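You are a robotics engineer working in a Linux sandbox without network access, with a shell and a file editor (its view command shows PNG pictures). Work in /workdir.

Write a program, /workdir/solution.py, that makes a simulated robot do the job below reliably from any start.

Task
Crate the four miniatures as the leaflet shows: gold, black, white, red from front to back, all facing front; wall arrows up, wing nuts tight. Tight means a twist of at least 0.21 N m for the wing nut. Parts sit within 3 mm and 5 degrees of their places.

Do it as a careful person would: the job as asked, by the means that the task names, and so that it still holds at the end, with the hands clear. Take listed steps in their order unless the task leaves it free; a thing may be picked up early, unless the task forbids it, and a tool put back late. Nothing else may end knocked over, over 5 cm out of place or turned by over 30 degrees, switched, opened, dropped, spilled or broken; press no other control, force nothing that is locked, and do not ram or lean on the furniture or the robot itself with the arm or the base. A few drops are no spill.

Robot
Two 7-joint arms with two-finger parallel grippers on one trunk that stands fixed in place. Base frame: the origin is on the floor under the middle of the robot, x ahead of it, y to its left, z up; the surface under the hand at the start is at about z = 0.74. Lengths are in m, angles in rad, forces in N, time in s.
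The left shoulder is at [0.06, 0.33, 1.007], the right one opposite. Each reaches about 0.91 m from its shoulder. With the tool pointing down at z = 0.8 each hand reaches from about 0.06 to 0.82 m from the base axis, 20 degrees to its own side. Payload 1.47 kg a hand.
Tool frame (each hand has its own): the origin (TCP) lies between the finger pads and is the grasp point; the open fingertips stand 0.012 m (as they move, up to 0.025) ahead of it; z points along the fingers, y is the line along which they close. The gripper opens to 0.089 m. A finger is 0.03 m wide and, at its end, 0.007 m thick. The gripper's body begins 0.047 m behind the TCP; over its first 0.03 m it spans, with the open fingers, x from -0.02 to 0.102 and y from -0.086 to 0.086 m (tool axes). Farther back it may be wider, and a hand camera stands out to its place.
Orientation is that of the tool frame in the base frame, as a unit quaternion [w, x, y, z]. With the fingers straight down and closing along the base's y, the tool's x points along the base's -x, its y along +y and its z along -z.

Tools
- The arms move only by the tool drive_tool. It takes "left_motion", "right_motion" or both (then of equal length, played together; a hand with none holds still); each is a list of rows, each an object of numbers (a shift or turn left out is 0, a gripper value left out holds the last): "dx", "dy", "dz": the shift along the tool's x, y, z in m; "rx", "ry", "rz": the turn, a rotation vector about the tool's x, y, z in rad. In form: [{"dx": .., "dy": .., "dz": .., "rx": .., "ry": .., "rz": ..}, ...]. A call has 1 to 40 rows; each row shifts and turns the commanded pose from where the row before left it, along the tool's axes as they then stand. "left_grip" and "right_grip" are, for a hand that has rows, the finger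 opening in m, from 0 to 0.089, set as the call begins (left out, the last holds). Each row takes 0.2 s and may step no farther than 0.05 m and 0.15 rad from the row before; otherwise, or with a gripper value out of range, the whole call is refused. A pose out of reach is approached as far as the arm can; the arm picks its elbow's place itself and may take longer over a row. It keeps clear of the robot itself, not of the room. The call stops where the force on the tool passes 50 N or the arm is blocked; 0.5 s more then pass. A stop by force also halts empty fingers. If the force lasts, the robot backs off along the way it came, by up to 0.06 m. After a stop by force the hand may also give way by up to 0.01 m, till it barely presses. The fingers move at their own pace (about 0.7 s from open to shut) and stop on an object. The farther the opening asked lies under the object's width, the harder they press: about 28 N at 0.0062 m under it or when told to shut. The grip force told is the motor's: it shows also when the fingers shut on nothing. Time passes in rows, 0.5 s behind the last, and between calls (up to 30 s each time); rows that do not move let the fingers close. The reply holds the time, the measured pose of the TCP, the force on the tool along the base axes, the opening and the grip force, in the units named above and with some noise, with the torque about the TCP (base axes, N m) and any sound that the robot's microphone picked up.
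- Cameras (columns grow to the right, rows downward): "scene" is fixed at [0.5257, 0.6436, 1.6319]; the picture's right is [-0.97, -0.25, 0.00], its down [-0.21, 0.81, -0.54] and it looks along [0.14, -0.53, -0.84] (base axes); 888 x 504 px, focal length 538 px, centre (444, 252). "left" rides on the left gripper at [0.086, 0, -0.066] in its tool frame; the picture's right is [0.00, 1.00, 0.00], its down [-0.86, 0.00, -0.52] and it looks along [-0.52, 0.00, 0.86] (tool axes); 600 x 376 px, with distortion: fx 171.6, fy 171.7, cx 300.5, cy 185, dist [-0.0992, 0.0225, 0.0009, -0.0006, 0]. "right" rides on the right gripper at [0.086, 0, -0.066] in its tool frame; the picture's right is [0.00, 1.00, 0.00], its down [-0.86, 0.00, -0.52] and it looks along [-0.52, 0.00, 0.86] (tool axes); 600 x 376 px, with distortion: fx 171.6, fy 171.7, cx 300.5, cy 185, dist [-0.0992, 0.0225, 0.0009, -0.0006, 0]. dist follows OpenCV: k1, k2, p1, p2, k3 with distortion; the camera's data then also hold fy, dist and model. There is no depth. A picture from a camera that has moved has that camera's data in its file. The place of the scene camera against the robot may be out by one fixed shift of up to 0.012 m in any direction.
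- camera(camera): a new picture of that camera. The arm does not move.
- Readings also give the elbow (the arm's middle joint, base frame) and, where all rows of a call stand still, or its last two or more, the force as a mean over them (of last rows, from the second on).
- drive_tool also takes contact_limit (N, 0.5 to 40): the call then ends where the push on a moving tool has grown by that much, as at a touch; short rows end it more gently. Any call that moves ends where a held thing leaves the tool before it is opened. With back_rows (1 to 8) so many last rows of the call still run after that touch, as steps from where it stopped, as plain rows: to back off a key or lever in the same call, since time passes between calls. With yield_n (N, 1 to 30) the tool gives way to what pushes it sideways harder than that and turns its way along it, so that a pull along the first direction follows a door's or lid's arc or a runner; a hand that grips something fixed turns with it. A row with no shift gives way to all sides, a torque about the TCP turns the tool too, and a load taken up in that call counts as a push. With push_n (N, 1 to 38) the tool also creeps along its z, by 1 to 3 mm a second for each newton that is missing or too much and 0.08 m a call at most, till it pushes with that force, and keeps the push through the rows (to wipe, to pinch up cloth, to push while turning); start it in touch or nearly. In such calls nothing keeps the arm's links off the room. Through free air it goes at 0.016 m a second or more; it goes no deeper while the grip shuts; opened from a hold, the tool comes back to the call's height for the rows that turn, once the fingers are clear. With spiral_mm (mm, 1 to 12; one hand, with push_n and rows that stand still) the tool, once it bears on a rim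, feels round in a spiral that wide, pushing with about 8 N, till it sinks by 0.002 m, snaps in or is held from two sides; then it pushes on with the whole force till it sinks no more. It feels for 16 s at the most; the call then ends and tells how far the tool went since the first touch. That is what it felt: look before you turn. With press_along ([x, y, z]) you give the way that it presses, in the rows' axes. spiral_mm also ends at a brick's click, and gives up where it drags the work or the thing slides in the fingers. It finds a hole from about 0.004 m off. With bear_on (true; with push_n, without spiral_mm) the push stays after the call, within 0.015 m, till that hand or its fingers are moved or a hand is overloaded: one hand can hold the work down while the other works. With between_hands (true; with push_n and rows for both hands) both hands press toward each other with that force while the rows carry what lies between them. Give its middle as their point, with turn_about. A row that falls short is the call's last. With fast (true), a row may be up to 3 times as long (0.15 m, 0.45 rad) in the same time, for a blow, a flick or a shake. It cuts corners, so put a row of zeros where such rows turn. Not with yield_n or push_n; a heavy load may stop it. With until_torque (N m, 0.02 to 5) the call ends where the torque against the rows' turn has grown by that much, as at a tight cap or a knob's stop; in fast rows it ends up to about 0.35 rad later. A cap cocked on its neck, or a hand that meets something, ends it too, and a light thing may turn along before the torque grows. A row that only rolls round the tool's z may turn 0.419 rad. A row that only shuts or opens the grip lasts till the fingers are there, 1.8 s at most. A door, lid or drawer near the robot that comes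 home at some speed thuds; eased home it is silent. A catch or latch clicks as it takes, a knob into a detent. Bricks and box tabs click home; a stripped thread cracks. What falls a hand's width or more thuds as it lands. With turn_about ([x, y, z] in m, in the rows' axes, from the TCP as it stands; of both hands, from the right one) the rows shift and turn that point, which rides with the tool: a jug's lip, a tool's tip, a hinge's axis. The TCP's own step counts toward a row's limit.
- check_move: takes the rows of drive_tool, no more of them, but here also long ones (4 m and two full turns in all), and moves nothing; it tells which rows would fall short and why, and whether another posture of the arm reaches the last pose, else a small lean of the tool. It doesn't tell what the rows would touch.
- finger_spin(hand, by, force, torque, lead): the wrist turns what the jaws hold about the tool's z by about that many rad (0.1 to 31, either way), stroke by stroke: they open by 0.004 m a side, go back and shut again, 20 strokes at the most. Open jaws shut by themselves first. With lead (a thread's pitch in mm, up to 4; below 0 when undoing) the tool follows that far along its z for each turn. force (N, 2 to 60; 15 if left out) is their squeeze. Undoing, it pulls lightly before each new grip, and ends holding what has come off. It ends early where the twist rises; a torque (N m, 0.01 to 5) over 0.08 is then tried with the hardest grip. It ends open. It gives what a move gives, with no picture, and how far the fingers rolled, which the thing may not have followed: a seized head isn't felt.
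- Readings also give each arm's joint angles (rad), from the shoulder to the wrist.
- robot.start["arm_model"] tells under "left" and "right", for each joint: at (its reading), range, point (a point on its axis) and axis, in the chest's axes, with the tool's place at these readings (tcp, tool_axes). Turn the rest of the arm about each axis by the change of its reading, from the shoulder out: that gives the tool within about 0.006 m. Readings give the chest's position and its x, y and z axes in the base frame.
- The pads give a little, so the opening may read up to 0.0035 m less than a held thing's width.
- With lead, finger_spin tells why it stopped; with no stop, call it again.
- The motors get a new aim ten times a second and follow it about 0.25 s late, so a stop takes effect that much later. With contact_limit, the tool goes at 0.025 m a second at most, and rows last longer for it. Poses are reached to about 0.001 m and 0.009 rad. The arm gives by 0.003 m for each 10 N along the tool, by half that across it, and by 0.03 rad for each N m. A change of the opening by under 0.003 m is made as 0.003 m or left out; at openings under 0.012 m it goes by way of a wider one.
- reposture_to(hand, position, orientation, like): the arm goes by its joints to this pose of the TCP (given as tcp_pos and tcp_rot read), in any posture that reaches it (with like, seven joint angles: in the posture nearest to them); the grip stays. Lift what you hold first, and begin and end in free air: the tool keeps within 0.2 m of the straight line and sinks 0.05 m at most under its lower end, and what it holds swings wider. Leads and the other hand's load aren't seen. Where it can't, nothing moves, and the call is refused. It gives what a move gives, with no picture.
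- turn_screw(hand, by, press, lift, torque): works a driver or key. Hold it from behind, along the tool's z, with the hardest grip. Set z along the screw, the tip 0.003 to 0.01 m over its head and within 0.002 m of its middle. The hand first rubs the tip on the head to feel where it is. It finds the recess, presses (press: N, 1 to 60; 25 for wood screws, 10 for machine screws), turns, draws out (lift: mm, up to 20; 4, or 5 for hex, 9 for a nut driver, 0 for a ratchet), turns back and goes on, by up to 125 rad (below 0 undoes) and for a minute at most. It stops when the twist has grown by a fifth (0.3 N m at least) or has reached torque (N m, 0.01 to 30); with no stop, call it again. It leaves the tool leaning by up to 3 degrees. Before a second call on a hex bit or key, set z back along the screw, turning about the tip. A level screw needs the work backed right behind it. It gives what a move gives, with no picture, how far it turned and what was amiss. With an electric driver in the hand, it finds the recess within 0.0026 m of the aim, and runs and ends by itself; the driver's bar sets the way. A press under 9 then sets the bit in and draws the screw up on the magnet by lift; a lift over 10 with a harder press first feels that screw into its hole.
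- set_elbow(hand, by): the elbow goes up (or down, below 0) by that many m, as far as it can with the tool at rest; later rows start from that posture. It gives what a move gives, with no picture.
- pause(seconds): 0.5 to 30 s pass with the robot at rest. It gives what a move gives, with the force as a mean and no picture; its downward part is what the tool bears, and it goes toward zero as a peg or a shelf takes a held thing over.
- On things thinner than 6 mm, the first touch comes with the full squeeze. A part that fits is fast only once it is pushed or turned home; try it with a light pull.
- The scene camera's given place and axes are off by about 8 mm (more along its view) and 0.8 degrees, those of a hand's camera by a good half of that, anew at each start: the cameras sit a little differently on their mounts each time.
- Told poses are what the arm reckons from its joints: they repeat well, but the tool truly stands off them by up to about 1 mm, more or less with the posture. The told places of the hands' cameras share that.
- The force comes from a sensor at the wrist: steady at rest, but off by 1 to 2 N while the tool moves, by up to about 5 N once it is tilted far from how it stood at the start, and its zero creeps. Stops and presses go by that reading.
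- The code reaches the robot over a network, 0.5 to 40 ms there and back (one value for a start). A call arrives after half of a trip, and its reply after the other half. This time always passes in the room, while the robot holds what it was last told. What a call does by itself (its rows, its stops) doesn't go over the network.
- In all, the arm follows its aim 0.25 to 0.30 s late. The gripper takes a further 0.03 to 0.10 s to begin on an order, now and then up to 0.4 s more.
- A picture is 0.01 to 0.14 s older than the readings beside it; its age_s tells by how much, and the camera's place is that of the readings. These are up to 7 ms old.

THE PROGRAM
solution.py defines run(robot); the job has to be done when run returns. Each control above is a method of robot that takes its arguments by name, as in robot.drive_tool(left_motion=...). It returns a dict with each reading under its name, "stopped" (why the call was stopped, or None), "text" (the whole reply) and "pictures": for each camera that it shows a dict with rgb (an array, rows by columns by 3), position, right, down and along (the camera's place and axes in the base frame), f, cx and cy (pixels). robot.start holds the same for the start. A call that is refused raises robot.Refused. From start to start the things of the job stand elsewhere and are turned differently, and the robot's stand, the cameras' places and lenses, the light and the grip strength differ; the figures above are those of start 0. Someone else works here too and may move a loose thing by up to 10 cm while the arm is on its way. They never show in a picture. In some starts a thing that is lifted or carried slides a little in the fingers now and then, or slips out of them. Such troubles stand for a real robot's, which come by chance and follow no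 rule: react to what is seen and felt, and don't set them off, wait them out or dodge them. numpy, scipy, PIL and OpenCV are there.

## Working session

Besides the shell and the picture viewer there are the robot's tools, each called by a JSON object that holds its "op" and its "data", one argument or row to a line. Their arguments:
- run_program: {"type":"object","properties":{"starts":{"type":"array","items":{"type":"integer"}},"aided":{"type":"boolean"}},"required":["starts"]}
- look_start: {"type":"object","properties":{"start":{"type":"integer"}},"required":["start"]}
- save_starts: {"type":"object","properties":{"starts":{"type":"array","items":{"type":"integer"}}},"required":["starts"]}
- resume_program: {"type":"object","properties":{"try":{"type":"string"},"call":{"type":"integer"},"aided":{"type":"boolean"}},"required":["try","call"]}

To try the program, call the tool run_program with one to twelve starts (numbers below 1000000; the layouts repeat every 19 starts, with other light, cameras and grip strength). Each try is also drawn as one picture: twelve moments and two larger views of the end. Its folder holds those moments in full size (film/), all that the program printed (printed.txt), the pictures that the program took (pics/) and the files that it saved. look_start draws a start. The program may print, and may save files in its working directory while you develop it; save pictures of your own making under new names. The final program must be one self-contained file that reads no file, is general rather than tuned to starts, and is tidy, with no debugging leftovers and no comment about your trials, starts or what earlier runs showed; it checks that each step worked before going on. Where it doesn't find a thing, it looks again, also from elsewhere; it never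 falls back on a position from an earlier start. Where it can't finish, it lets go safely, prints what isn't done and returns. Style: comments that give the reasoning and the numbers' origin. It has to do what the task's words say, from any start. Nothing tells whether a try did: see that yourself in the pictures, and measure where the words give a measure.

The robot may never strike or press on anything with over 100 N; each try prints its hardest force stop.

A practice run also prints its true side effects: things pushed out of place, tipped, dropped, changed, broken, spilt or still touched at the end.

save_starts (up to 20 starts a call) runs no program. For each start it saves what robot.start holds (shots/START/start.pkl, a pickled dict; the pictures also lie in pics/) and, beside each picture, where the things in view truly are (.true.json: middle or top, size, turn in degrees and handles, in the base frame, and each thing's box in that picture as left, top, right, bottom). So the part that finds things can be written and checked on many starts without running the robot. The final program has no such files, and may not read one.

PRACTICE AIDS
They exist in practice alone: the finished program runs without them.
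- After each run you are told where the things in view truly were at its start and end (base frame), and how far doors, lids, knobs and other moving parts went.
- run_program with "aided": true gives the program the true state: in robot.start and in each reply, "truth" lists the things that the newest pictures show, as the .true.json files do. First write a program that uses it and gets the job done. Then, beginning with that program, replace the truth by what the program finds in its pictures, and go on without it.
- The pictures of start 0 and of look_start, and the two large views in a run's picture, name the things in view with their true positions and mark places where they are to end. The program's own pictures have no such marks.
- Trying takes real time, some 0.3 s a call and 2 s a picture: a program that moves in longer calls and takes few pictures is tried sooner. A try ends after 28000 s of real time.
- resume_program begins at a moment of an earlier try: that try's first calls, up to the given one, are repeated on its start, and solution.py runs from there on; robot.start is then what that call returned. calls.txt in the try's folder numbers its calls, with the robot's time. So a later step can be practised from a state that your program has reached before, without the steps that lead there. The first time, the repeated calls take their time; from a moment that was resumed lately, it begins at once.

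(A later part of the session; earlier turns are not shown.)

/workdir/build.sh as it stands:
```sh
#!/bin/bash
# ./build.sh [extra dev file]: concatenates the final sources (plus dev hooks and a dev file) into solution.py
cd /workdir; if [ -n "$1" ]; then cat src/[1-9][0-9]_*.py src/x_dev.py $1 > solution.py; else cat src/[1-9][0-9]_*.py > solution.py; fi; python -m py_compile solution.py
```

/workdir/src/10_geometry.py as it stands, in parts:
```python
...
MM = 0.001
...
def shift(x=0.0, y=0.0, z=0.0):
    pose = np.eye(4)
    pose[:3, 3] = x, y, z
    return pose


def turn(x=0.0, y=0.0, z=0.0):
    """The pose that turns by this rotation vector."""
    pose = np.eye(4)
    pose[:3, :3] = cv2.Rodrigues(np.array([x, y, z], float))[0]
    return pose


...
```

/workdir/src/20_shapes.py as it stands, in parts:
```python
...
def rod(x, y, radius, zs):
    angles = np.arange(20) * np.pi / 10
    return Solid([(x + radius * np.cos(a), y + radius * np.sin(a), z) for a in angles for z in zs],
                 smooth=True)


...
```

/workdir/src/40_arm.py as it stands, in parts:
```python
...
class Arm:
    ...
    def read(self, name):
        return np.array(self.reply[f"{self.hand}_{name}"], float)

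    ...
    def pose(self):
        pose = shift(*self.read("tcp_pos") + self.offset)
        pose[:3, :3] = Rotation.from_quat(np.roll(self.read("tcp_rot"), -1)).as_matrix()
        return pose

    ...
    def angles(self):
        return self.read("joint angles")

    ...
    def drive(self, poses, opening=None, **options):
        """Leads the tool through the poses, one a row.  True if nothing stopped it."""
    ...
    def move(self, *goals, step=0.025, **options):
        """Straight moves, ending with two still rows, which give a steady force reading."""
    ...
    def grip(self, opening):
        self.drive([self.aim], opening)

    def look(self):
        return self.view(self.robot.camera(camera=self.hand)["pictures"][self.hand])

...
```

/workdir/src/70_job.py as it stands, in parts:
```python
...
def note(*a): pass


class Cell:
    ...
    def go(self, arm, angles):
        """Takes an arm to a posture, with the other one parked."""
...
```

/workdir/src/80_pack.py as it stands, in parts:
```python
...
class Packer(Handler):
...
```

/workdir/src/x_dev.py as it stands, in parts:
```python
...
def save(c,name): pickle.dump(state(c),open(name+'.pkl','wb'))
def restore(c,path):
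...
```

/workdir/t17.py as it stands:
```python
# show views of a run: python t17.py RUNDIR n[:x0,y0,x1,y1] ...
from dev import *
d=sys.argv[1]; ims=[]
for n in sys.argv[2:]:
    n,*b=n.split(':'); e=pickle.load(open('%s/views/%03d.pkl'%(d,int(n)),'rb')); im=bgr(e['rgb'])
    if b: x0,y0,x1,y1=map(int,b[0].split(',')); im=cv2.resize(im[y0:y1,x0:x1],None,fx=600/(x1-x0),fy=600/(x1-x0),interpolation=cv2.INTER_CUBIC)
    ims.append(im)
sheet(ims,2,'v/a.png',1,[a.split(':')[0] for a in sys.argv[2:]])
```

View /workdir/v/a.png

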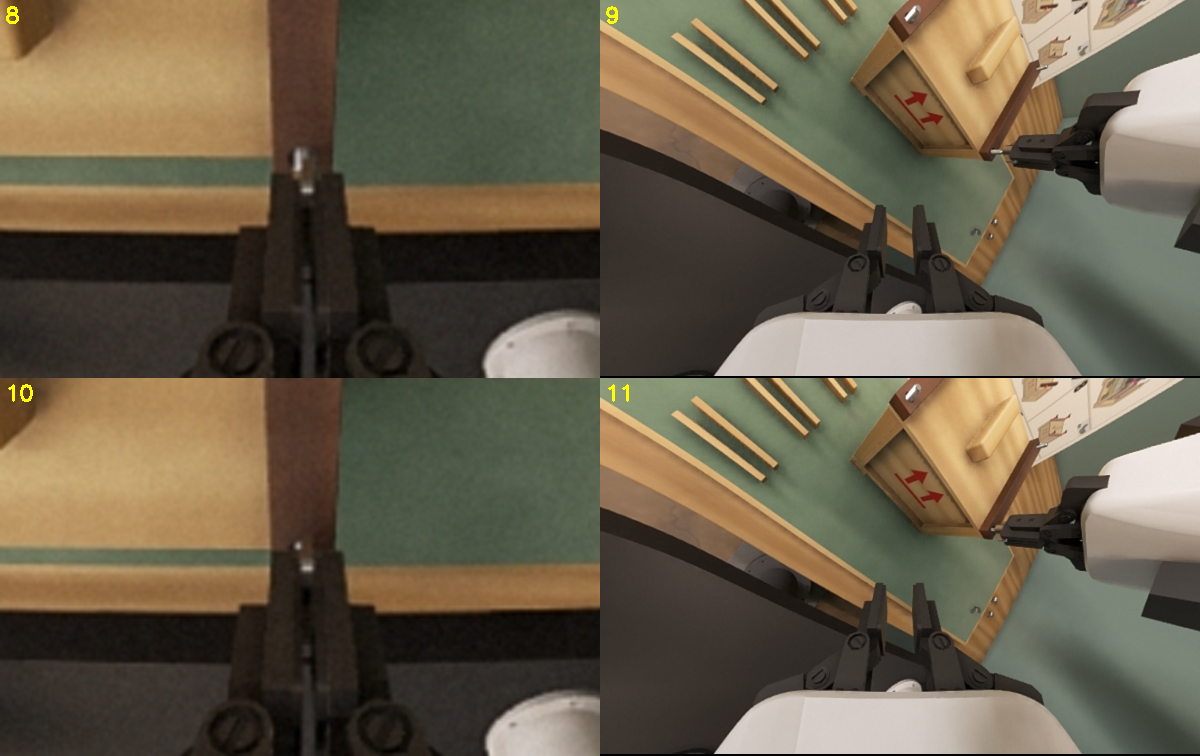

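```bash
cd /workdir && cat > src/x12.py <<'EOF'
def rd(arm,tag=''):
    note(tag,'z %.2f'%(arm.pose[2,3]*1e3),'xy',arm.pose[:2,3]*1e3,'F',arm.read('contact_force'),'M',np.round(arm.read('moment'),3).tolist(),'w %.1f'%(arm.opening*1e3),'q7 %.2f q3 %.2f'%(arm.angles[6],arm.angles[2]),str(arm.reply['stopped'])[:70])
def roll(arm,by,step=0.2,**o):
    n=int(abs(by)/step)+1; a=arm.aim
    return arm.drive([a@turn(z=by*(k+1)/n) for k in range(n)]+[a@turn(z=by)]*2,**o)
def run(robot):
    c=Packer(robot); _CELL[0]=c
    try:
        restore(c,'/workdir/runs/016_start3/end.pkl'); arm=c.right
        note(arm.linkage.range[6], arm.linkage.wrist_up)
        c.go(c.left,c.left.park) if 0 else None
        rd(arm,'start')
        arm.aim=shift(z=-2*MM)@arm.pose      # the commanded pose lies 2 mm under
        xy=np.array([.4055,-.0966])
        sense=-arm.linkage.wrist_up
        for k in range(3):
            roll(arm,0.7,until_torque=0.15); rd(arm,'pinch'); note(arm.reply['text'][-200:].replace('\n','|')) if k==0 else None
        arm.look(); c.left.look()
        top=arm.pose
        arm.grip(0.016); rd(arm,'open')
        arm.move(shift(z=0.003)@arm.aim,step=3*MM); rd(arm,'up')
        arm.look(); c.left.look()
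        save(c,'open')
    except Exception: note(traceback.format_exc())
    save(c,'end')
EOF
./build.sh src/x12.py
```

```text
(no output)
```

{"op": "resume_program", "data": {
  "try": "016_start3",
  "call": 576
}}

```text
start 3: the program ran to its end; ended at 915 s after 9 calls; force stops 0; side effects: none; picture: runs/017_start3/film.png
truly, at the start (base frame, m): gold framed miniature middle [0.467, 0.17, 0.794], turned -90.0 degrees; crate wall middle [0.547, 0.335, 0.805], turned -90.0 degrees; black framed miniature middle [0.307, 0.17, 0.794], turned -90.0 degrees; crate wall middle [0.467, 0.335, 0.805], turned -90.0 degrees; white framed miniature middle [0.547, 0.17, 0.794], turned -90.0 degrees; crate wall middle [0.387, 0.335, 0.805], turned -90.0 degrees; red framed miniature middle [0.387, 0.17, 0.794], turned -90.0 degrees; crate wall middle [0.307, 0.335, 0.805], turned -90.0 degrees; black foam comb middle [0.342, -0.15, 0.762], turned -90.0 degrees; blue foam comb middle [0.507, -0.15, 0.761], turned -90.0 degrees; lid batten middle [0.349, -0.015, 0.755], turned 0.0 degrees; black foam comb middle [0.265, -0.362, 0.762], turned -166.0 degrees; blue foam comb middle [0.507, -0.208, 0.761], turned -90.0 degrees; lid batten middle [0.297, -0.015, 0.755], turned 0.0 degrees; crate lid middle [0.487, -0.345, 0.763], turned -90.0 degrees; wing nut middle [0.431, -0.471, 0.747], turned -83.0 degrees
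truly, at the end (base frame, m): crate wall middle [0.409, -0.015, 0.827], turned -90.0 degrees; crate wall middle [0.485, -0.092, 0.827], turned -180.0 degrees; lid batten middle [0.486, -0.095, 0.895], turned -90.0 degrees; lid batten middle [0.485, 0.066, 0.895], turned -90.0 degrees; crate lid middle [0.486, -0.016, 0.897], turned -90.0 degrees; wing nut middle [0.431, -0.471, 0.747], turned -83.0 degrees; wing nut middle [0.405, -0.096, 0.916], turned -121.0 degrees; wing nut middle [0.361, -0.389, 0.755], turned -55.0 degrees; wing nut middle [0.388, -0.49, 0.747], turned -66.0 degrees; crate base middle [0.485, -0.015, 0.831], turned -90.0 degrees; crating job board middle [0.427, -0.015, 0.754], turned -90.0 degrees; leaflet middle [0.76, -0.012, 0.873], turned -82.0 degrees
```

```bash
cd /workdir && cat runs/017_start3/log.txt && python t17.py runs/017_start3 0:200,130,400,256 1:330,100,490,200 2:200,130,400,256 3:330,100,490,200
```

```text
 907.5 cpu  0.1 [-3.05  3.05] -1.0
 907.5 cpu  0.1 start z 940.55 xy [405.12 -96.56] F [-0.9  1.1 -0.5] M [-0.04, 0.05, -0.01] w 2.8 q7 0.59 q3 0.04 None
 909.3 cpu  0.1 pinch z 940.45 xy [405.02 -96.86] F [-2.3  0.2  0.6] M [-0.05, 0.08, 0.02] w 3.1 q7 1.29 q3 0.10 None
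 909.3 cpu  0.1 0651, -0.321, 1.3041]|right joints allow a turn about the tool's z of: [1.745, -4.363]|chest position: [-0.0001, -0.0001, 1.0069]|chest axes: [[1.0, 0.0, 0.0001], [0.0, 1.0, 0.0], [-0.0001, 0.0, 1.0]]
 911.1 cpu  0.1 pinch z 940.25 xy [404.62 -97.06] F [-2.8 -0.3  1.2] M [-0.14, 0.1, 0.02] w 3.1 q7 1.99 q3 0.15 None
 912.8 cpu  0.1 pinch z 940.15 xy [404.42 -97.16] F [-2.9  0.2  0.9] M [-0.06, 0.13, 0.02] w 3.1 q7 2.68 q3 0.21 None
 913.8 cpu  0.1 open z 940.38 xy [405.29 -96.57] F [0.3 0.3 0. ] M [-0.03, 0.04, -0.01] w 16.1 q7 2.68 q3 0.21 None
 915.2 cpu  0.1 up z 943.48 xy [404.99 -96.67] F [ 0.7  0.3 -0.2] M [-0.03, 0.1, -0.02] w 16.1 q7 2.68 q3 0.21 None
```

View /workdir/v/a.png

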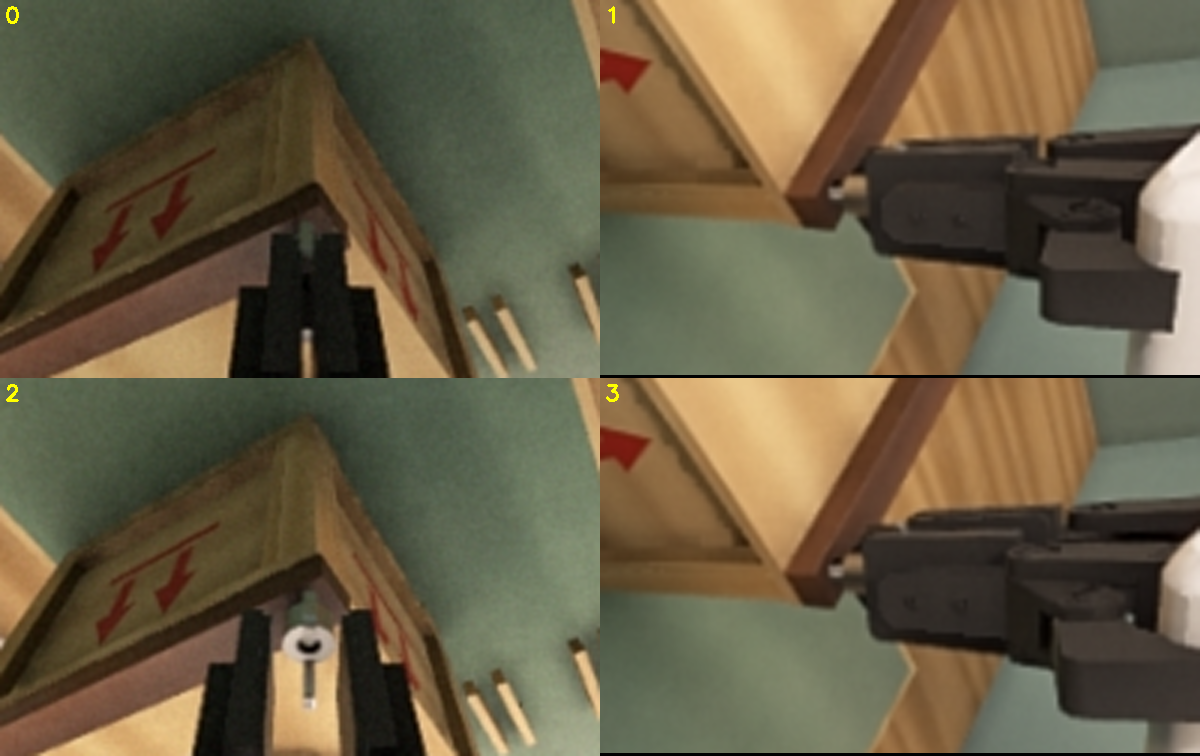

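```bash
cd /workdir && cat > src/x12.py <<'EOF'
def rd(arm,tag=''):
    note(tag,'z %.2f'%(arm.pose[2,3]*1e3),'xy',arm.pose[:2,3]*1e3,'F',arm.read('contact_force'),'M',np.round(arm.read('moment'),3).tolist(),'w %.1f'%(arm.opening*1e3),'q7 %.3f q3 %.2f'%(arm.angles[6],arm.angles[2]),str(arm.reply['stopped'])[:100])
def roll(arm,by,step=0.4,**o):
    n=int(abs(by)/step)+1; a=arm.aim
    return arm.drive([a@turn(z=by*(k+1)/n) for k in range(n)]+[a@turn(z=by)]*2,**o)
def run(robot):
    c=Packer(robot); _CELL[0]=c
    try:
        restore(c,'/workdir/runs/017_start3/end.pkl'); arm=c.right
        yaw=np.arctan2(arm.pose[0,1],-arm.pose[1,1])
        R=np.eye(4); R[:3,:3]=arm.pose[:3,:3]
        R=turn(*np.cross(R[:3,2],(0,0,-1)))@R
        at=lambda z,a: shift(.4053,-.0966,z)@R@turn(z=a)
        nut=0.0; now=0.0; play=0.44
        for k in range(24):
            arm.move(at(.953,now)); roll(arm,nut-np.pi-now); now=nut-np.pi
            if k%4==0: arm.look(); c.left.look()
            ok=arm.move(at(.930,now),step=5*MM,contact_limit=4); rd(arm,'down')
            if not ok: break
            ok=roll(arm,-now,until_torque=0.1); rd(arm,'stroke %d'%k); now=0; nut=-play
            if not ok: break
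        save(c,'snug')
        for k in range(3):
            arm.drive([arm.aim]*3); rd(arm,'rest')
        for k in range(40):
            if abs(arm.read('moment')[2])>0.3 or arm.angles[6]>2.95: break
            roll(arm,0.03); rd(arm,'creep')
        arm.look(); c.left.look()
    except Exception: note(traceback.format_exc())
    save(c,'end')
EOF
./build.sh src/x12.py; tail -1 runs/017_start3/calls.txt
```

```text
585 915.2 s camera
```

{"op": "resume_program", "data": {
  "try": "017_start3",
  "call": 585
}}

```text
start 3: the program ran to its end; ended at 980 s after 54 calls; force stops 0; side effects: crate nut1 is still touched; picture: runs/018_start3/film.png
truly, at the start (base frame, m): gold framed miniature middle [0.467, 0.17, 0.794], turned -90.0 degrees; crate wall middle [0.547, 0.335, 0.805], turned -90.0 degrees; black framed miniature middle [0.307, 0.17, 0.794], turned -90.0 degrees; crate wall middle [0.467, 0.335, 0.805], turned -90.0 degrees; white framed miniature middle [0.547, 0.17, 0.794], turned -90.0 degrees; crate wall middle [0.387, 0.335, 0.805], turned -90.0 degrees; red framed miniature middle [0.387, 0.17, 0.794], turned -90.0 degrees; crate wall middle [0.307, 0.335, 0.805], turned -90.0 degrees; black foam comb middle [0.342, -0.15, 0.762], turned -90.0 degrees; blue foam comb middle [0.507, -0.15, 0.761], turned -90.0 degrees; lid batten middle [0.349, -0.015, 0.755], turned 0.0 degrees; black foam comb middle [0.265, -0.362, 0.762], turned -166.0 degrees; blue foam comb middle [0.507, -0.208, 0.761], turned -90.0 degrees; lid batten middle [0.297, -0.015, 0.755], turned 0.0 degrees; crate lid middle [0.487, -0.345, 0.763], turned -90.0 degrees; wing nut middle [0.431, -0.471, 0.747], turned -83.0 degrees
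truly, at the end (base frame, m): crate wall middle [0.409, -0.015, 0.827], turned -90.0 degrees; lid batten middle [0.486, -0.095, 0.895], turned -90.0 degrees; lid batten middle [0.485, 0.066, 0.895], turned -90.0 degrees; crate lid middle [0.486, -0.015, 0.897], turned -90.0 degrees; wing nut middle [0.431, -0.471, 0.747], turned -83.0 degrees; wing nut middle [0.405, -0.096, 0.915], turned 41.0 degrees; wing nut middle [0.361, -0.389, 0.755], turned -55.0 degrees; wing nut middle [0.388, -0.49, 0.747], turned -66.0 degrees; crate base middle [0.485, -0.015, 0.831], turned -90.0 degrees; crating job board middle [0.427, -0.015, 0.754], turned -90.0 degrees; leaflet middle [0.76, -0.012, 0.873], turned -82.0 degrees
```

```bash
cd /workdir && cat runs/018_start3/log.txt; ls runs/018_start3/views
```

```text
 921.0 cpu  0.1 down z 929.61 xy [405.35 -96.06] F [0.2 0.2 0.2] M [-0.01, 0.03, -0.01] w 16.1 q7 -0.447 q3 0.02 None
 924.3 cpu  0.1 stroke 0 z 930.01 xy [405.05 -95.76] F [0.1 0.7 0.2] M [-0.03, 0.07, -0.01] w 16.1 q7 2.686 q3 0.14 None
 929.8 cpu  0.1 down z 938.11 xy [406.15 -96.06] F [-0.1  0.3  0.7] M [-0.04, 0.05, -0.01] w 16.1 q7 -0.873 q3 -0.06 stopped in row 5 (right hand): the force on the tool changed by as much as was asked; the commanded 
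 931.0 cpu  0.1 rest z 938.31 xy [405.15 -95.76] F [0.3 0.3 0.1] M [-0.03, 0.05, -0.02] w 16.1 q7 -0.871 q3 -0.06 None
 932.1 cpu  0.1 rest z 938.21 xy [405.15 -95.86] F [0.2 0.3 0.1] M [-0.02, 0.03, -0.01] w 16.1 q7 -0.871 q3 -0.06 None
 933.3 cpu  0.1 rest z 938.21 xy [405.15 -95.86] F [0.2 0.3 0.2] M [-0.03, 0.02, -0.01] w 16.1 q7 -0.871 q3 -0.06 None
 934.5 cpu  0.1 creep z 938.21 xy [405.15 -95.86] F [ 0.1  0.2 -0.1] M [-0.02, 0.02, -0.02] w 16.1 q7 -0.845 q3 -0.06 None
 935.6 cpu  0.1 creep z 938.21 xy [405.15 -95.86] F [0.2 0.4 0. ] M [-0.05, 0.03, -0.01] w 16.1 q7 -0.812 q3 -0.05 None
 936.8 cpu  0.1 creep z 938.21 xy [405.15 -95.86] F [0.3 0.4 0.4] M [-0.05, 0.04, -0.02] w 16.1 q7 -0.784 q3 -0.05 None
 937.9 cpu  0.1 creep z 938.21 xy [405.15 -95.86] F [ 0.2  0.2 -0.1] M [-0.01, 0.03, -0.01] w 16.1 q7 -0.757 q3 -0.05 None
 939.1 cpu  0.1 creep z 938.21 xy [405.15 -95.86] F [ 0.1  0.4 -0.2] M [-0.05, 0.02, -0.01] w 16.1 q7 -0.724 q3 -0.05 None
 940.2 cpu  0.1 creep z 938.21 xy [405.15 -95.86] F [0.2 0.3 0. ] M [-0.03, 0.03, -0.01] w 16.1 q7 -0.695 q3 -0.04 None
 941.4 cpu  0.1 creep z 938.21 xy [405.15 -95.86] F [0.3 0.3 0.3] M [-0.03, 0.04, -0.01] w 16.1 q7 -0.665 q3 -0.04 None
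 942.5 cpu  0.1 creep z 938.31 xy [405.15 -95.86] F [0.2 0.1 0.1] M [0.0, 0.03, -0.01] w 16.1 q7 -0.635 q3 -0.04 None
 943.7 cpu  0.1 creep z 938.31 xy [405.15 -95.86] F [ 0.   0.3 -0.2] M [-0.03, -0.01, -0.01] w 16.1 q7 -0.604 q3 -0.04 None
 944.9 cpu  0.1 creep z 938.21 xy [405.15 -95.86] F [0.2 0.8 0.1] M [-0.11, 0.02, -0.02] w 16.1 q7 -0.574 q3 -0.04 None
 946.0 cpu  0.1 creep z 938.31 xy [405.15 -95.86] F [ 0.   0.2 -0.1] M [0.0, -0.01, -0.01] w 16.1 q7 -0.548 q3 -0.03 None
 947.2 cpu  0.1 creep z 938.21 xy [405.15 -95.86] F [ 0.1  0.5 -0.2] M [-0.05, 0.01, -0.01] w 16.1 q7 -0.515 q3 -0.03 None
 948.3 cpu  0.1 creep z 938.21 xy [405.15 -95.86] F [ 0.1  0.7 -0.2] M [-0.09, 0.01, -0.01] w 16.1 q7 -0.485 q3 -0.03 None
 949.5 cpu  0.1 creep z 938.21 xy [405.15 -95.86] F [0.4 0.6 0. ] M [-0.08, 0.05, -0.01] w 16.1 q7 -0.454 q3 -0.02 None
 950.6 cpu  0.1 creep z 938.21 xy [405.15 -95.86] F [0.  0.3 0.1] M [-0.02, 0.0, -0.01] w 16.1 q7 -0.428 q3 -0.02 None
 951.8 cpu  0.1 creep z 938.21 xy [404.95 -95.76] F [-0.7  0.8 -0.2] M [-0.03, 0.03, 0.0] w 16.1 q7 -0.394 q3 -0.02 None
 953.0 cpu  0.1 creep z 938.11 xy [405.25 -95.56] F [-0.6  0.6  0. ] M [0.0, 0.04, 0.0] w 16.1 q7 -0.368 q3 -0.02 None
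 954.1 cpu  0.1 creep z 938.11 xy [405.05 -95.56] F [-0.5  0.2 -0.4] M [0.01, 0.02, 0.01] w 16.4 q7 -0.335 q3 -0.02 None
 955.3 cpu  0.1 creep z 938.11 xy [405.05 -95.56] F [-0.1  0.5 -0.2] M [-0.06, -0.01, 0.01] w 16.4 q7 -0.307 q3 -0.01 None
 956.4 cpu  0.1 creep z 938.11 xy [405.05 -95.56] F [0.4 0.2 0.3] M [-0.02, 0.04, 0.01] w 16.4 q7 -0.279 q3 -0.01 None
 957.6 cpu  0.1 creep z 938.11 xy [405.05 -95.56] F [0.1 0.3 0.2] M [-0.06, 0.0, 0.01] w 16.4 q7 -0.251 q3 -0.01 None
 958.8 cpu  0.1 creep z 938.11 xy [405.05 -95.56] F [0.4 0.2 0.2] M [-0.03, 0.03, 0.01] w 16.4 q7 -0.220 q3 -0.01 None
 959.9 cpu  0.1 creep z 938.11 xy [405.05 -95.56] F [ 0.5 -0.1  0. ] M [0.02, 0.04, 0.01] w 16.4 q7 -0.190 q3 -0.00 None
 961.1 cpu  0.2 creep z 938.11 xy [405.05 -95.56] F [0.3 0.2 0.1] M [-0.04, 0.03, 0.0] w 16.4 q7 -0.154 q3 -0.00 None
 962.2 cpu  0.2 creep z 938.11 xy [405.05 -95.56] F [ 0.2  0.3 -0.1] M [-0.05, 0.02, 0.01] w 16.4 q7 -0.129 q3 0.00 None
 963.4 cpu  0.2 creep z 938.11 xy [405.15 -95.56] F [ 0.2  0.5 -0.1] M [-0.06, 0.02, 0.01] w 16.4 q7 -0.099 q3 0.00 None
 964.5 cpu  0.2 creep z 938.11 xy [405.15 -95.66] F [ 0.1  0.4 -0.2] M [-0.05, 0.01, 0.01] w 16.4 q7 -0.068 q3 0.01 None
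 965.7 cpu  0.2 creep z 938.11 xy [405.15 -95.66] F [0.3 0.1 0.2] M [0.01, 0.03, 0.01] w 16.4 q7 -0.037 q3 0.01 None
 966.9 cpu  0.2 creep z 938.11 xy [405.15 -95.66] F [0.1 0.  0.1] M [0.02, 0.01, 0.01] w 16.4 q7 -0.009 q3 0.01 None
 968.0 cpu  0.2 creep z 938.11 xy [405.15 -95.66] F [ 0.1  0.  -0.4] M [0.01, 0.0, 0.01] w 16.4 q7 0.017 q3 0.01 None
 969.2 cpu  0.2 creep z 938.01 xy [405.15 -95.66] F [0.1 0.1 0. ] M [-0.01, 0.01, 0.01] w 16.4 q7 0.054 q3 0.02 None
 970.3 cpu  0.2 creep z 938.01 xy [405.15 -95.66] F [ 0.2  0.  -0.2] M [0.0, 0.01, 0.01] w 16.4 q7 0.080 q3 0.02 None
 971.5 cpu  0.2 creep z 938.01 xy [405.15 -95.66] F [0.1 0.2 0.2] M [-0.04, 0.0, 0.01] w 16.4 q7 0.108 q3 0.02 None
 972.6 cpu  0.2 creep z 938.01 xy [405.15 -95.66] F [ 0.2 -0.1  0.3] M [0.0, 0.0, 0.01] w 16.4 q7 0.140 q3 0.02 None
 973.8 cpu  0.2 creep z 938.01 xy [405.15 -95.66] F [ 0.2  0.1 -0.3] M [-0.03, 0.01, 0.01] w 16.4 q7 0.168 q3 0.02 None
 975.0 cpu  0.2 creep z 938.01 xy [405.15 -95.76] F [ 0.1 -0.2  0.1] M [0.01, 0.0, 0.01] w 16.4 q7 0.199 q3 0.03 None
 976.1 cpu  0.2 creep z 938.11 xy [405.15 -95.76] F [ 0.1 -0.1  0.1] M [-0.02, 0.03, 0.01] w 16.4 q7 0.227 q3 0.03 None
 977.3 cpu  0.2 creep z 938.11 xy [405.15 -95.76] F [0.6 0.  0.1] M [-0.02, 0.07, 0.01] w 16.4 q7 0.257 q3 0.03 None
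 978.4 cpu  0.2 creep z 938.11 xy [405.15 -95.86] F [-0.2  0.3  0.1] M [-0.05, -0.03, 0.01] w 16.4 q7 0.288 q3 0.03 None
 979.6 cpu  0.2 creep z 938.11 xy [405.15 -95.86] F [0.3 0.4 0. ] M [-0.04, 0.05, 0.0] w 16.4 q7 0.316 q3 0.04 None
000.pkl
001.pkl
002.pkl
003.pkl
```

```bash
cd /workdir && python - <<'EOF'
s=open('src/x12.py').read()
s=s.replace("nut=0.0; now=0.0; play=0.44","nut=0.0; now=0.0; play=0.55; arm.grip(0.019)")
s=s.replace("rd(arm,'down')","ok or rd(arm,'down')").replace("for k in range(3):\n            arm.drive","for k in range(1):\n            arm.drive").replace("range(40)","range(20)")
s=s.replace("at(.4053,-.0966","at(.4050,-.0961").replace("shift(.4053,-.0966,z)","shift(.4050,-.0963,z)")
open('src/x12.py','w').write(s)
EOF
./build.sh src/x12.py
```

```text
(no output)
```

{"op": "resume_program", "data": {
  "try": "017_start3",
  "call": 585
}}

```text
start 3: the program ran to its end; ended at 1056 s after 78 calls; force stops 0; side effects: crate nut1 is still touched; picture: runs/019_start3/film.png
truly, at the start (base frame, m): gold framed miniature middle [0.467, 0.17, 0.794], turned -90.0 degrees; crate wall middle [0.547, 0.335, 0.805], turned -90.0 degrees; black framed miniature middle [0.307, 0.17, 0.794], turned -90.0 degrees; crate wall middle [0.467, 0.335, 0.805], turned -90.0 degrees; white framed miniature middle [0.547, 0.17, 0.794], turned -90.0 degrees; crate wall middle [0.387, 0.335, 0.805], turned -90.0 degrees; red framed miniature middle [0.387, 0.17, 0.794], turned -90.0 degrees; crate wall middle [0.307, 0.335, 0.805], turned -90.0 degrees; black foam comb middle [0.342, -0.15, 0.762], turned -90.0 degrees; blue foam comb middle [0.507, -0.15, 0.761], turned -90.0 degrees; lid batten middle [0.349, -0.015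, 0.755], turned 0.0 degrees; black foam comb middle [0.265, -0.362, 0.762], turned -166.0 degrees; blue foam comb middle [0.507, -0.208, 0.761], turned -90.0 degrees; lid batten middle [0.297, -0.015, 0.755], turned 0.0 degrees; crate lid middle [0.487, -0.345, 0.763], turned -90.0 degrees; wing nut middle [0.431, -0.471, 0.747], turned -83.0 degrees
truly, at the end (base frame, m): crate wall middle [0.409, -0.015, 0.827], turned -90.0 degrees; crate wall middle [0.486, -0.092, 0.827], turned -180.0 degrees; lid batten middle [0.486, -0.095, 0.895], turned -90.0 degrees; lid batten middle [0.486, 0.066, 0.895], turned -90.0 degrees; crate lid middle [0.486, -0.016, 0.897], turned -90.0 degrees; wing nut middle [0.431, -0.471, 0.747], turned -83.0 degrees; wing nut middle [0.405, -0.096, 0.91], turned -45.0 degrees; wing nut middle [0.361, -0.389, 0.755], turned -55.0 degrees; wing nut middle [0.388, -0.49, 0.747], turned -66.0 degrees; crate base middle [0.485, -0.015, 0.831], turned -90.0 degrees; crating job board middle [0.427, -0.015, 0.754], turned -90.0 degrees; leaflet middle [0.76, -0.012, 0.873], turned -82.0 degrees
```

```bash
cd /workdir && cat runs/019_start3/log.txt; ls runs/019_start3/views; python t17.py runs/019_start3 0:200,130,400,256 1:330,100,490,200 6:200,130,400,256 7:330,100,490,200 8:200,130,400,256 9:330,100,490,200
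```

```text
 925.2 cpu  0.1 stroke 0 z 929.44 xy [404.85 -96.38] F [ 0.   0.3 -0.2] M [-0.02, 0.03, 0.01] w 19.5 q7 2.679 q3 0.15 None
 934.6 cpu  0.1 stroke 1 z 929.74 xy [404.85 -96.28] F [ 0.2  0.4 -0.1] M [-0.06, 0.0, 0.01] w 19.5 q7 2.684 q3 0.12 None
 944.9 cpu  0.1 stroke 2 z 930.14 xy [404.75 -96.48] F [-0.3  0.4 -0.4] M [-0.02, 0.06, 0.01] w 19.2 q7 2.688 q3 0.13 None
 954.3 cpu  0.1 stroke 3 z 929.44 xy [404.65 -96.28] F [ 0.   0.4 -0.2] M [0.0, -0.01, 0.01] w 19.5 q7 2.691 q3 0.05 None
 963.4 cpu  0.1 stroke 4 z 930.06 xy [404.88 -96.24] F [-1.3  1.6 -0.2] M [0.03, 0.07, 0.0] w 19.2 q7 2.684 q3 0.07 None
 972.8 cpu  0.2 stroke 5 z 929.56 xy [405.38 -96.14] F [-1.3  1.3  0.1] M [0.02, 0.06, 0.01] w 19.2 q7 2.697 q3 0.04 None
 982.2 cpu  0.2 stroke 6 z 930.06 xy [404.88 -96.24] F [-0.2  0.5 -1. ] M [-0.01, 0.07, 0.0] w 19.2 q7 2.698 q3 -0.00 None
 991.6 cpu  0.2 stroke 7 z 929.46 xy [405.18 -96.14] F [-0.2  0.4  0. ] M [-0.04, 0.01, 0.0] w 19.2 q7 2.707 q3 -0.03 None
1001.5 cpu  0.2 stroke 8 z 929.52 xy [405.   -96.71] F [-0.3  0.5  0.3] M [-0.06, 0.01, 0.01] w 19.2 q7 2.714 q3 -0.13 None
1010.9 cpu  0.2 stroke 9 z 929.52 xy [404.7  -96.71] F [-0.5  0.2 -0.1] M [-0.04, -0.02, 0.0] w 19.5 q7 2.723 q3 -0.12 None
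1020.0 cpu  0.2 stroke 10 z 929.42 xy [405.1  -96.51] F [-0.2  0.4  0.1] M [-0.02, -0.01, 0.01] w 19.5 q7 2.726 q3 -0.20 None
1028.1 cpu  0.3 stroke 11 z 929.52 xy [405.   -96.61] F [0.2 0.5 0. ] M [-0.02, -0.01, -0.01] w 13.6 q7 1.398 q3 -0.35 stopped in row 8 (right hand): the torque grew by the amount asked; the commanded pose is now the me
1029.3 cpu  0.3 rest z 929.62 xy [405.1  -96.61] F [-0.2  0.2  0.1] M [-0.02, -0.03, -0.02] w 18.9 q7 1.403 q3 -0.35 None
1030.5 cpu  0.3 creep z 929.62 xy [405.1  -96.61] F [0.1 0.3 0. ] M [-0.03, 0.0, -0.01] w 18.9 q7 1.433 q3 -0.34 None
1031.6 cpu  0.3 creep z 929.62 xy [405.1  -96.51] F [0.  0.5 0. ] M [-0.06, -0.01, -0.02] w 18.9 q7 1.459 q3 -0.34 None
1032.8 cpu  0.3 creep z 929.62 xy [405.1  -96.51] F [ 0.   0.4 -0.1] M [-0.04, 0.0, -0.01] w 18.9 q7 1.491 q3 -0.34 None
1033.9 cpu  0.3 creep z 929.72 xy [405.1  -96.61] F [-0.3  0.4  0.2] M [-0.05, -0.06, -0.02] w 18.9 q7 1.520 q3 -0.33 None
1035.1 cpu  0.3 creep z 929.72 xy [405.2  -96.61] F [0.1 0.2 0.3] M [-0.02, 0.0, -0.02] w 18.9 q7 1.550 q3 -0.33 None
1036.2 cpu  0.3 creep z 929.72 xy [405.1  -96.61] F [0.  0.2 0.4] M [-0.03, 0.0, -0.02] w 18.9 q7 1.578 q3 -0.33 None
1037.4 cpu  0.3 creep z 929.72 xy [405.   -96.61] F [-0.4  0.1  0.1] M [-0.04, 0.0, 0.0] w 19.5 q7 1.607 q3 -0.33 None
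1038.5 cpu  0.3 creep z 929.72 xy [405.   -96.61] F [0.  0.1 0. ] M [-0.02, 0.0, 0.04] w 20.1 q7 1.639 q3 -0.32 None
1040.4 cpu  0.3 creep z 929.62 xy [405.   -96.51] F [ 0.1  0.  -0.1] M [0.0, 0.02, 0.0] w 19.5 q7 1.670 q3 -0.32 None
1042.2 cpu  0.3 creep z 929.62 xy [404.9  -96.51] F [-0.1  0.2  0.5] M [-0.05, 0.0, 0.01] w 19.5 q7 1.700 q3 -0.31 None
1043.9 cpu  0.3 creep z 929.62 xy [404.9  -96.41] F [0.  0.4 0.3] M [-0.05, 0.0, 0.02] w 20.1 q7 1.728 q3 -0.31 None
1045.6 cpu  0.3 creep z 929.32 xy [404.9  -96.31] F [0.1 0.5 0.1] M [-0.06, 0.02, -0.02] w 20.8 q7 1.759 q3 -0.31 None
1046.8 cpu  0.3 creep z 929.22 xy [404.9  -96.31] F [ 0.   0.4 -0.2] M [-0.05, -0.01, -0.02] w 20.8 q7 1.785 q3 -0.30 None
1047.9 cpu  0.3 creep z 929.32 xy [404.9  -96.31] F [0.2 0.2 0.2] M [-0.02, 0.03, -0.02] w 20.8 q7 1.819 q3 -0.30 None
1049.1 cpu  0.3 creep z 929.32 xy [404.9  -96.31] F [0.  0.1 0.1] M [0.0, -0.01, -0.02] w 20.8 q7 1.847 q3 -0.30 None
1050.3 cpu  0.3 creep z 929.32 xy [404.9  -96.31] F [-0.2  0.5  0.1] M [-0.06, -0.04, -0.02] w 20.8 q7 1.876 q3 -0.29 None
1052.0 cpu  0.3 creep z 929.22 xy [404.9  -96.31] F [0.  0.3 0.2] M [-0.03, 0.0, -0.03] w 22.3 q7 1.902 q3 -0.29 None
1053.1 cpu  0.3 creep z 929.72 xy [405.   -96.21] F [-0.2  0.5  1. ] M [-0.07, 0.01, 0.02] w 19.2 q7 1.937 q3 -0.29 None
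1054.3 cpu  0.3 creep z 929.62 xy [405.   -96.11] F [0.  0.4 0.1] M [-0.03, -0.01, 0.04] w 19.5 q7 1.963 q3 -0.28 None
1056.0 cpu  0.3 creep z 929.52 xy [405.   -96.11] F [0.  0.2 0.1] M [-0.04, 0.0, 0.03] w 19.5 q7 2.000 q3 -0.28 None
000.pkl
001.pkl
002.pkl
003.pkl
004.pkl
005.pkl
006.pkl
007.pklTraceback (most recent call last):
  File "/workdir/t17.py", line 5, in <module>
    n,*b=n.split(':'); e=pickle.load(open('%s/views/%03d.pkl'%(d,int(n)),'rb')); im=bgr(e['rgb'])
                                     ~~~~^^^^^^^^^^^^^^^^^^^^^^^^^^^^^^^^^^^^^
FileNotFoundError: [Errno 2] No such file or directory: 'runs/019_start3/views/008.pkl'
```

View /workdir/v/a.png

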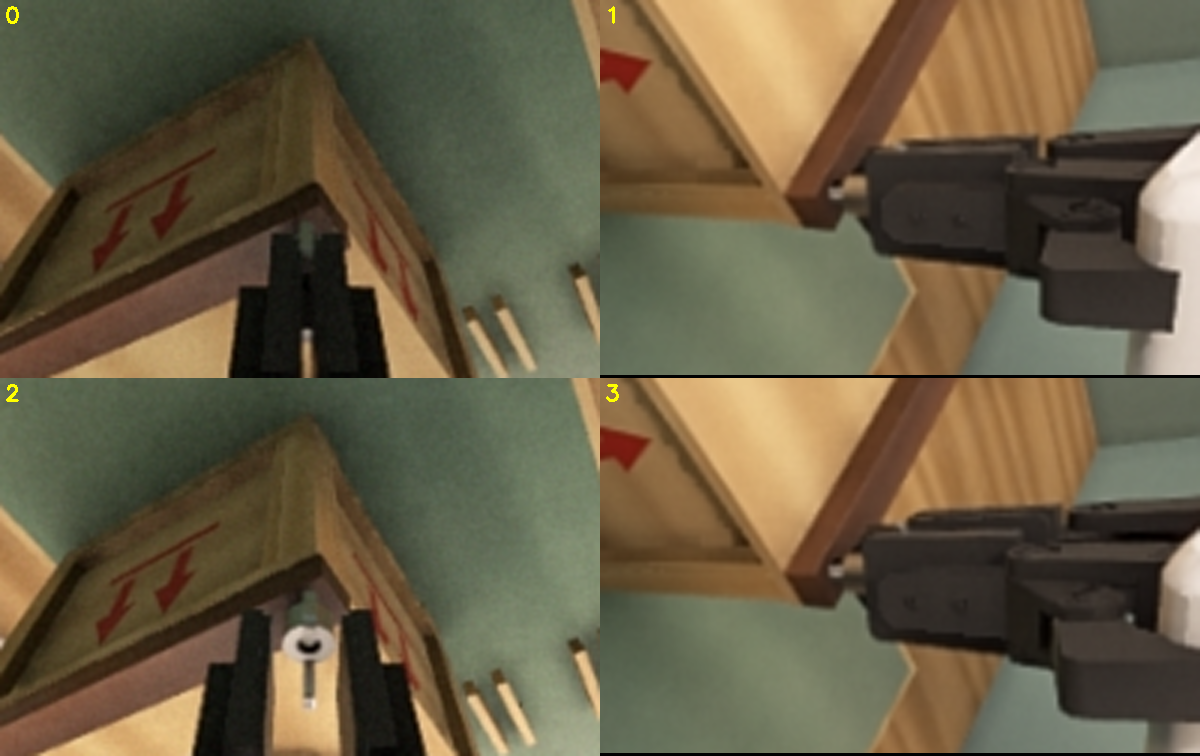

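```bash
cd /workdir && cat > src/x12b.py <<'EOF'
def rd(arm,tag=''):
    note(tag,'z %.2f'%(arm.pose[2,3]*1e3),'xy',arm.pose[:2,3]*1e3,'F',arm.read('contact_force'),'M',np.round(arm.read('moment'),3).tolist(),'w %.1f'%(arm.opening*1e3),'q7 %.3f q3 %.2f'%(arm.angles[6],arm.angles[2]),str(arm.reply['stopped'])[:100])
def roll(arm,by,step=0.4,**o):
    n=int(abs(by)/step)+1; a=arm.aim
    return arm.drive([a@turn(z=by*(k+1)/n) for k in range(n)]+[a@turn(z=by)]*2,**o)
def run(robot):
    c=Packer(robot); _CELL[0]=c
    try:
        restore(c,'/workdir/runs/019_start3/end.pkl'); arm=c.right
        roll(arm,-0.55); rd(arm,'back'); arm.look()
        arm.grip(0); arm.drive([arm.aim]*3); rd(arm,'shut'); note(arm.reply['text'].replace('\n','|'))
        for k in range(36):
            if abs(arm.read('moment')[2])>0.33 or arm.angles[6]>2.95: break
            roll(arm,0.04); rd(arm,'creep')
        arm.drive([arm.aim]*5); rd(arm,'rest')
        arm.look(); c.left.look()
        roll(arm,-0.02); rd(arm,'ease')
        arm.grip(0.022); rd(arm,'open')
        arm.move(shift(z=.03)@arm.aim); rd(arm,'up'); arm.look(); c.left.look()
    except Exception: note(traceback.format_exc())
    save(c,'end')
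EOF
./build.sh src/x12b.py; tail -1 runs/019_start3/calls.txt
```

```text
663 1056.0 s camera
```

{"op": "resume_program", "data": {
  "try": "019_start3",
  "call": 663
}}

```text
start 3: the program ran to its end; ended at 1075 s after 21 calls; force stops 0; side effects: none; picture: runs/020_start3/film.png
truly, at the start (base frame, m): gold framed miniature middle [0.467, 0.17, 0.794], turned -90.0 degrees; crate wall middle [0.547, 0.335, 0.805], turned -90.0 degrees; black framed miniature middle [0.307, 0.17, 0.794], turned -90.0 degrees; crate wall middle [0.467, 0.335, 0.805], turned -90.0 degrees; white framed miniature middle [0.547, 0.17, 0.794], turned -90.0 degrees; crate wall middle [0.387, 0.335, 0.805], turned -90.0 degrees; red framed miniature middle [0.387, 0.17, 0.794], turned -90.0 degrees; crate wall middle [0.307, 0.335, 0.805], turned -90.0 degrees; black foam comb middle [0.342, -0.15, 0.762], turned -90.0 degrees; blue foam comb middle [0.507, -0.15, 0.761], turned -90.0 degrees; lid batten middle [0.349, -0.015, 0.755], turned 0.0 degrees; black foam comb middle [0.265, -0.362, 0.762], turned -166.0 degrees; blue foam comb middle [0.507, -0.208, 0.761], turned -90.0 degrees; lid batten middle [0.297, -0.015, 0.755], turned 0.0 degrees; crate lid middle [0.487, -0.345, 0.763], turned -90.0 degrees; wing nut middle [0.431, -0.471, 0.747], turned -83.0 degrees
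truly, at the end (base frame, m): crate wall middle [0.409, -0.015, 0.827], turned -90.0 degrees; crate wall middle [0.485, -0.092, 0.827], turned -180.0 degrees; lid batten middle [0.486, -0.095, 0.895], turned -90.0 degrees; lid batten middle [0.486, 0.066, 0.895], turned -90.0 degrees; crate lid middle [0.486, -0.016, 0.897], turned -90.0 degrees; wing nut middle [0.431, -0.471, 0.747], turned -83.0 degrees; wing nut middle [0.404, -0.096, 0.91], turned -47.0 degrees; wing nut middle [0.361, -0.389, 0.755], turned -55.0 degrees; wing nut middle [0.388, -0.49, 0.747], turned -66.0 degrees; crate base middle [0.485, -0.015, 0.831], turned -90.0 degrees; crating job board middle [0.427, -0.015, 0.754], turned -90.0 degrees; leaflet middle [0.76, -0.012, 0.873], turned -82.0 degrees
```

```bash
cd /workdir; cat runs/020_start3/log.txt; ls runs/020_start3/views; python t17.py runs/020_start3 0:200,130,400,256 1:200,130,400,256 3:200,130,400,256 4:330,100,490,200
```

```text
1057.4 cpu  0.1 back z 929.27 xy [404.42 -96.68] F [-0.1  0.3  0.1] M [-0.03, -0.02, -0.02] w 18.9 q7 1.443 q3 -0.30 None
1059.6 cpu  0.1 shut z 929.45 xy [404.56 -96.56] F [-0.5 -0.2 -0.2] M [-0.04, 0.01, -0.02] w 13.6 q7 1.443 q3 -0.30 None
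1059.6 cpu  0.1 time: 1059.6|left_tcp_pos: [0.2597, -0.0158, 0.9409]|left_tcp_rot: [0.181, 0.878, 0.37, 0.245]|left_contact_force: [0.6, 0.8, 1.2]|left_mean force: [0.51, 0.75, 1.1]|left_moment: [-0.06, 0.19, -0.09]|left_grip_width: 0.0189|left_gripper_force: 0.1|left_joint angles: [1.173, -0.394, 0.068, 2.644, -0.81, 0.7, 2.621]|left_elbow: [0.0319, 0.3879, 1.2981]|right_tcp_pos: [0.4045, -0.0963, 0.9297]|right_tcp_rot: [-0.001, 0.92, -0.392, 0.001]|right_contact_force: [-0.5, -0.2, -0.2]|right_mean force: [-0.52, -0.13, -0.02]|right_moment: [-0.04, 0.01, -0.02]|right_grip_width: 0.0136|right_gripper_force: 28.4|right_joint angles: [0.908, -0.141, -0.302, 2.302, -0.052, 0.972, 1.443]|right_elbow: [0.077, -0.3329, 1.3041]|right joints allow a turn about the tool's z of: [1.571, -4.538]|chest position: [0.0, -0.0001, 1.0069]|chest axes: [[1.0, 0.0, 0.0], [0.0, 1.0, 0.0], [0.0, 0.0, 1.0]]
1060.7 cpu  0.2 creep z 929.45 xy [404.56 -96.56] F [-0.2  0.3 -0.1] M [-0.07, -0.02, 0.02] w 13.6 q7 1.484 q3 -0.30 None
1061.9 cpu  0.2 creep z 929.45 xy [404.56 -96.56] F [-0.2  0.3  0.1] M [-0.03, -0.02, 0.01] w 13.6 q7 1.527 q3 -0.29 None
1063.0 cpu  0.2 creep z 929.45 xy [404.56 -96.56] F [-0.2  0.5 -0.1] M [-0.05, -0.02, 0.0] w 13.6 q7 1.560 q3 -0.29 None
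1064.2 cpu  0.2 creep z 929.45 xy [404.56 -96.46] F [-0.2  0.7  0. ] M [-0.07, -0.02, -0.02] w 13.3 q7 1.602 q3 -0.29 None
1065.3 cpu  0.2 creep z 929.45 xy [404.56 -96.46] F [-0.1  0.3 -0.1] M [-0.02, 0.0, -0.04] w 13.3 q7 1.644 q3 -0.28 None
1066.5 cpu  0.2 creep z 929.45 xy [404.56 -96.46] F [0.1 0.3 0.1] M [-0.04, 0.0, -0.05] w 13.3 q7 1.686 q3 -0.28 None
1067.7 cpu  0.2 creep z 929.45 xy [404.56 -96.46] F [-0.2  0.4  0.2] M [-0.04, 0.0, 0.05] w 12.7 q7 1.723 q3 -0.27 None
1068.8 cpu  0.2 creep z 929.45 xy [404.46 -96.36] F [-0.4 -0.1  0.3] M [-0.07, 0.0, 0.21] w 12.7 q7 1.756 q3 -0.27 None
1070.0 cpu  0.2 creep z 929.45 xy [404.46 -96.36] F [ 0.3  0.4 -0.1] M [-0.01, -0.02, 0.38] w 13.3 q7 1.791 q3 -0.27 None
1071.5 cpu  0.2 rest z 929.45 xy [404.46 -96.36] F [-0.2  1.  -0.1] M [-0.14, -0.01, 0.32] w 13.3 q7 1.796 q3 -0.27 None
1072.7 cpu  0.2 ease z 929.26 xy [404.55 -96.44] F [-0.4  0.5  0.2] M [-0.06, 0.01, 0.14] w 12.7 q7 1.784 q3 -0.27 None
1073.7 cpu  0.2 open z 929.26 xy [404.55 -96.44] F [ 0.1  0.4 -0.1] M [-0.05, 0.01, -0.02] w 22.0 q7 1.782 q3 -0.27 None
1075.1 cpu  0.2 up z 959.26 xy [405.35 -97.04] F [-0.3  0.5  0. ] M [-0.07, -0.06, -0.02] w 22.0 q7 1.787 q3 -0.26 None
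000.pkl
001.pkl
002.pkl
003.pkl
004.pkl
```

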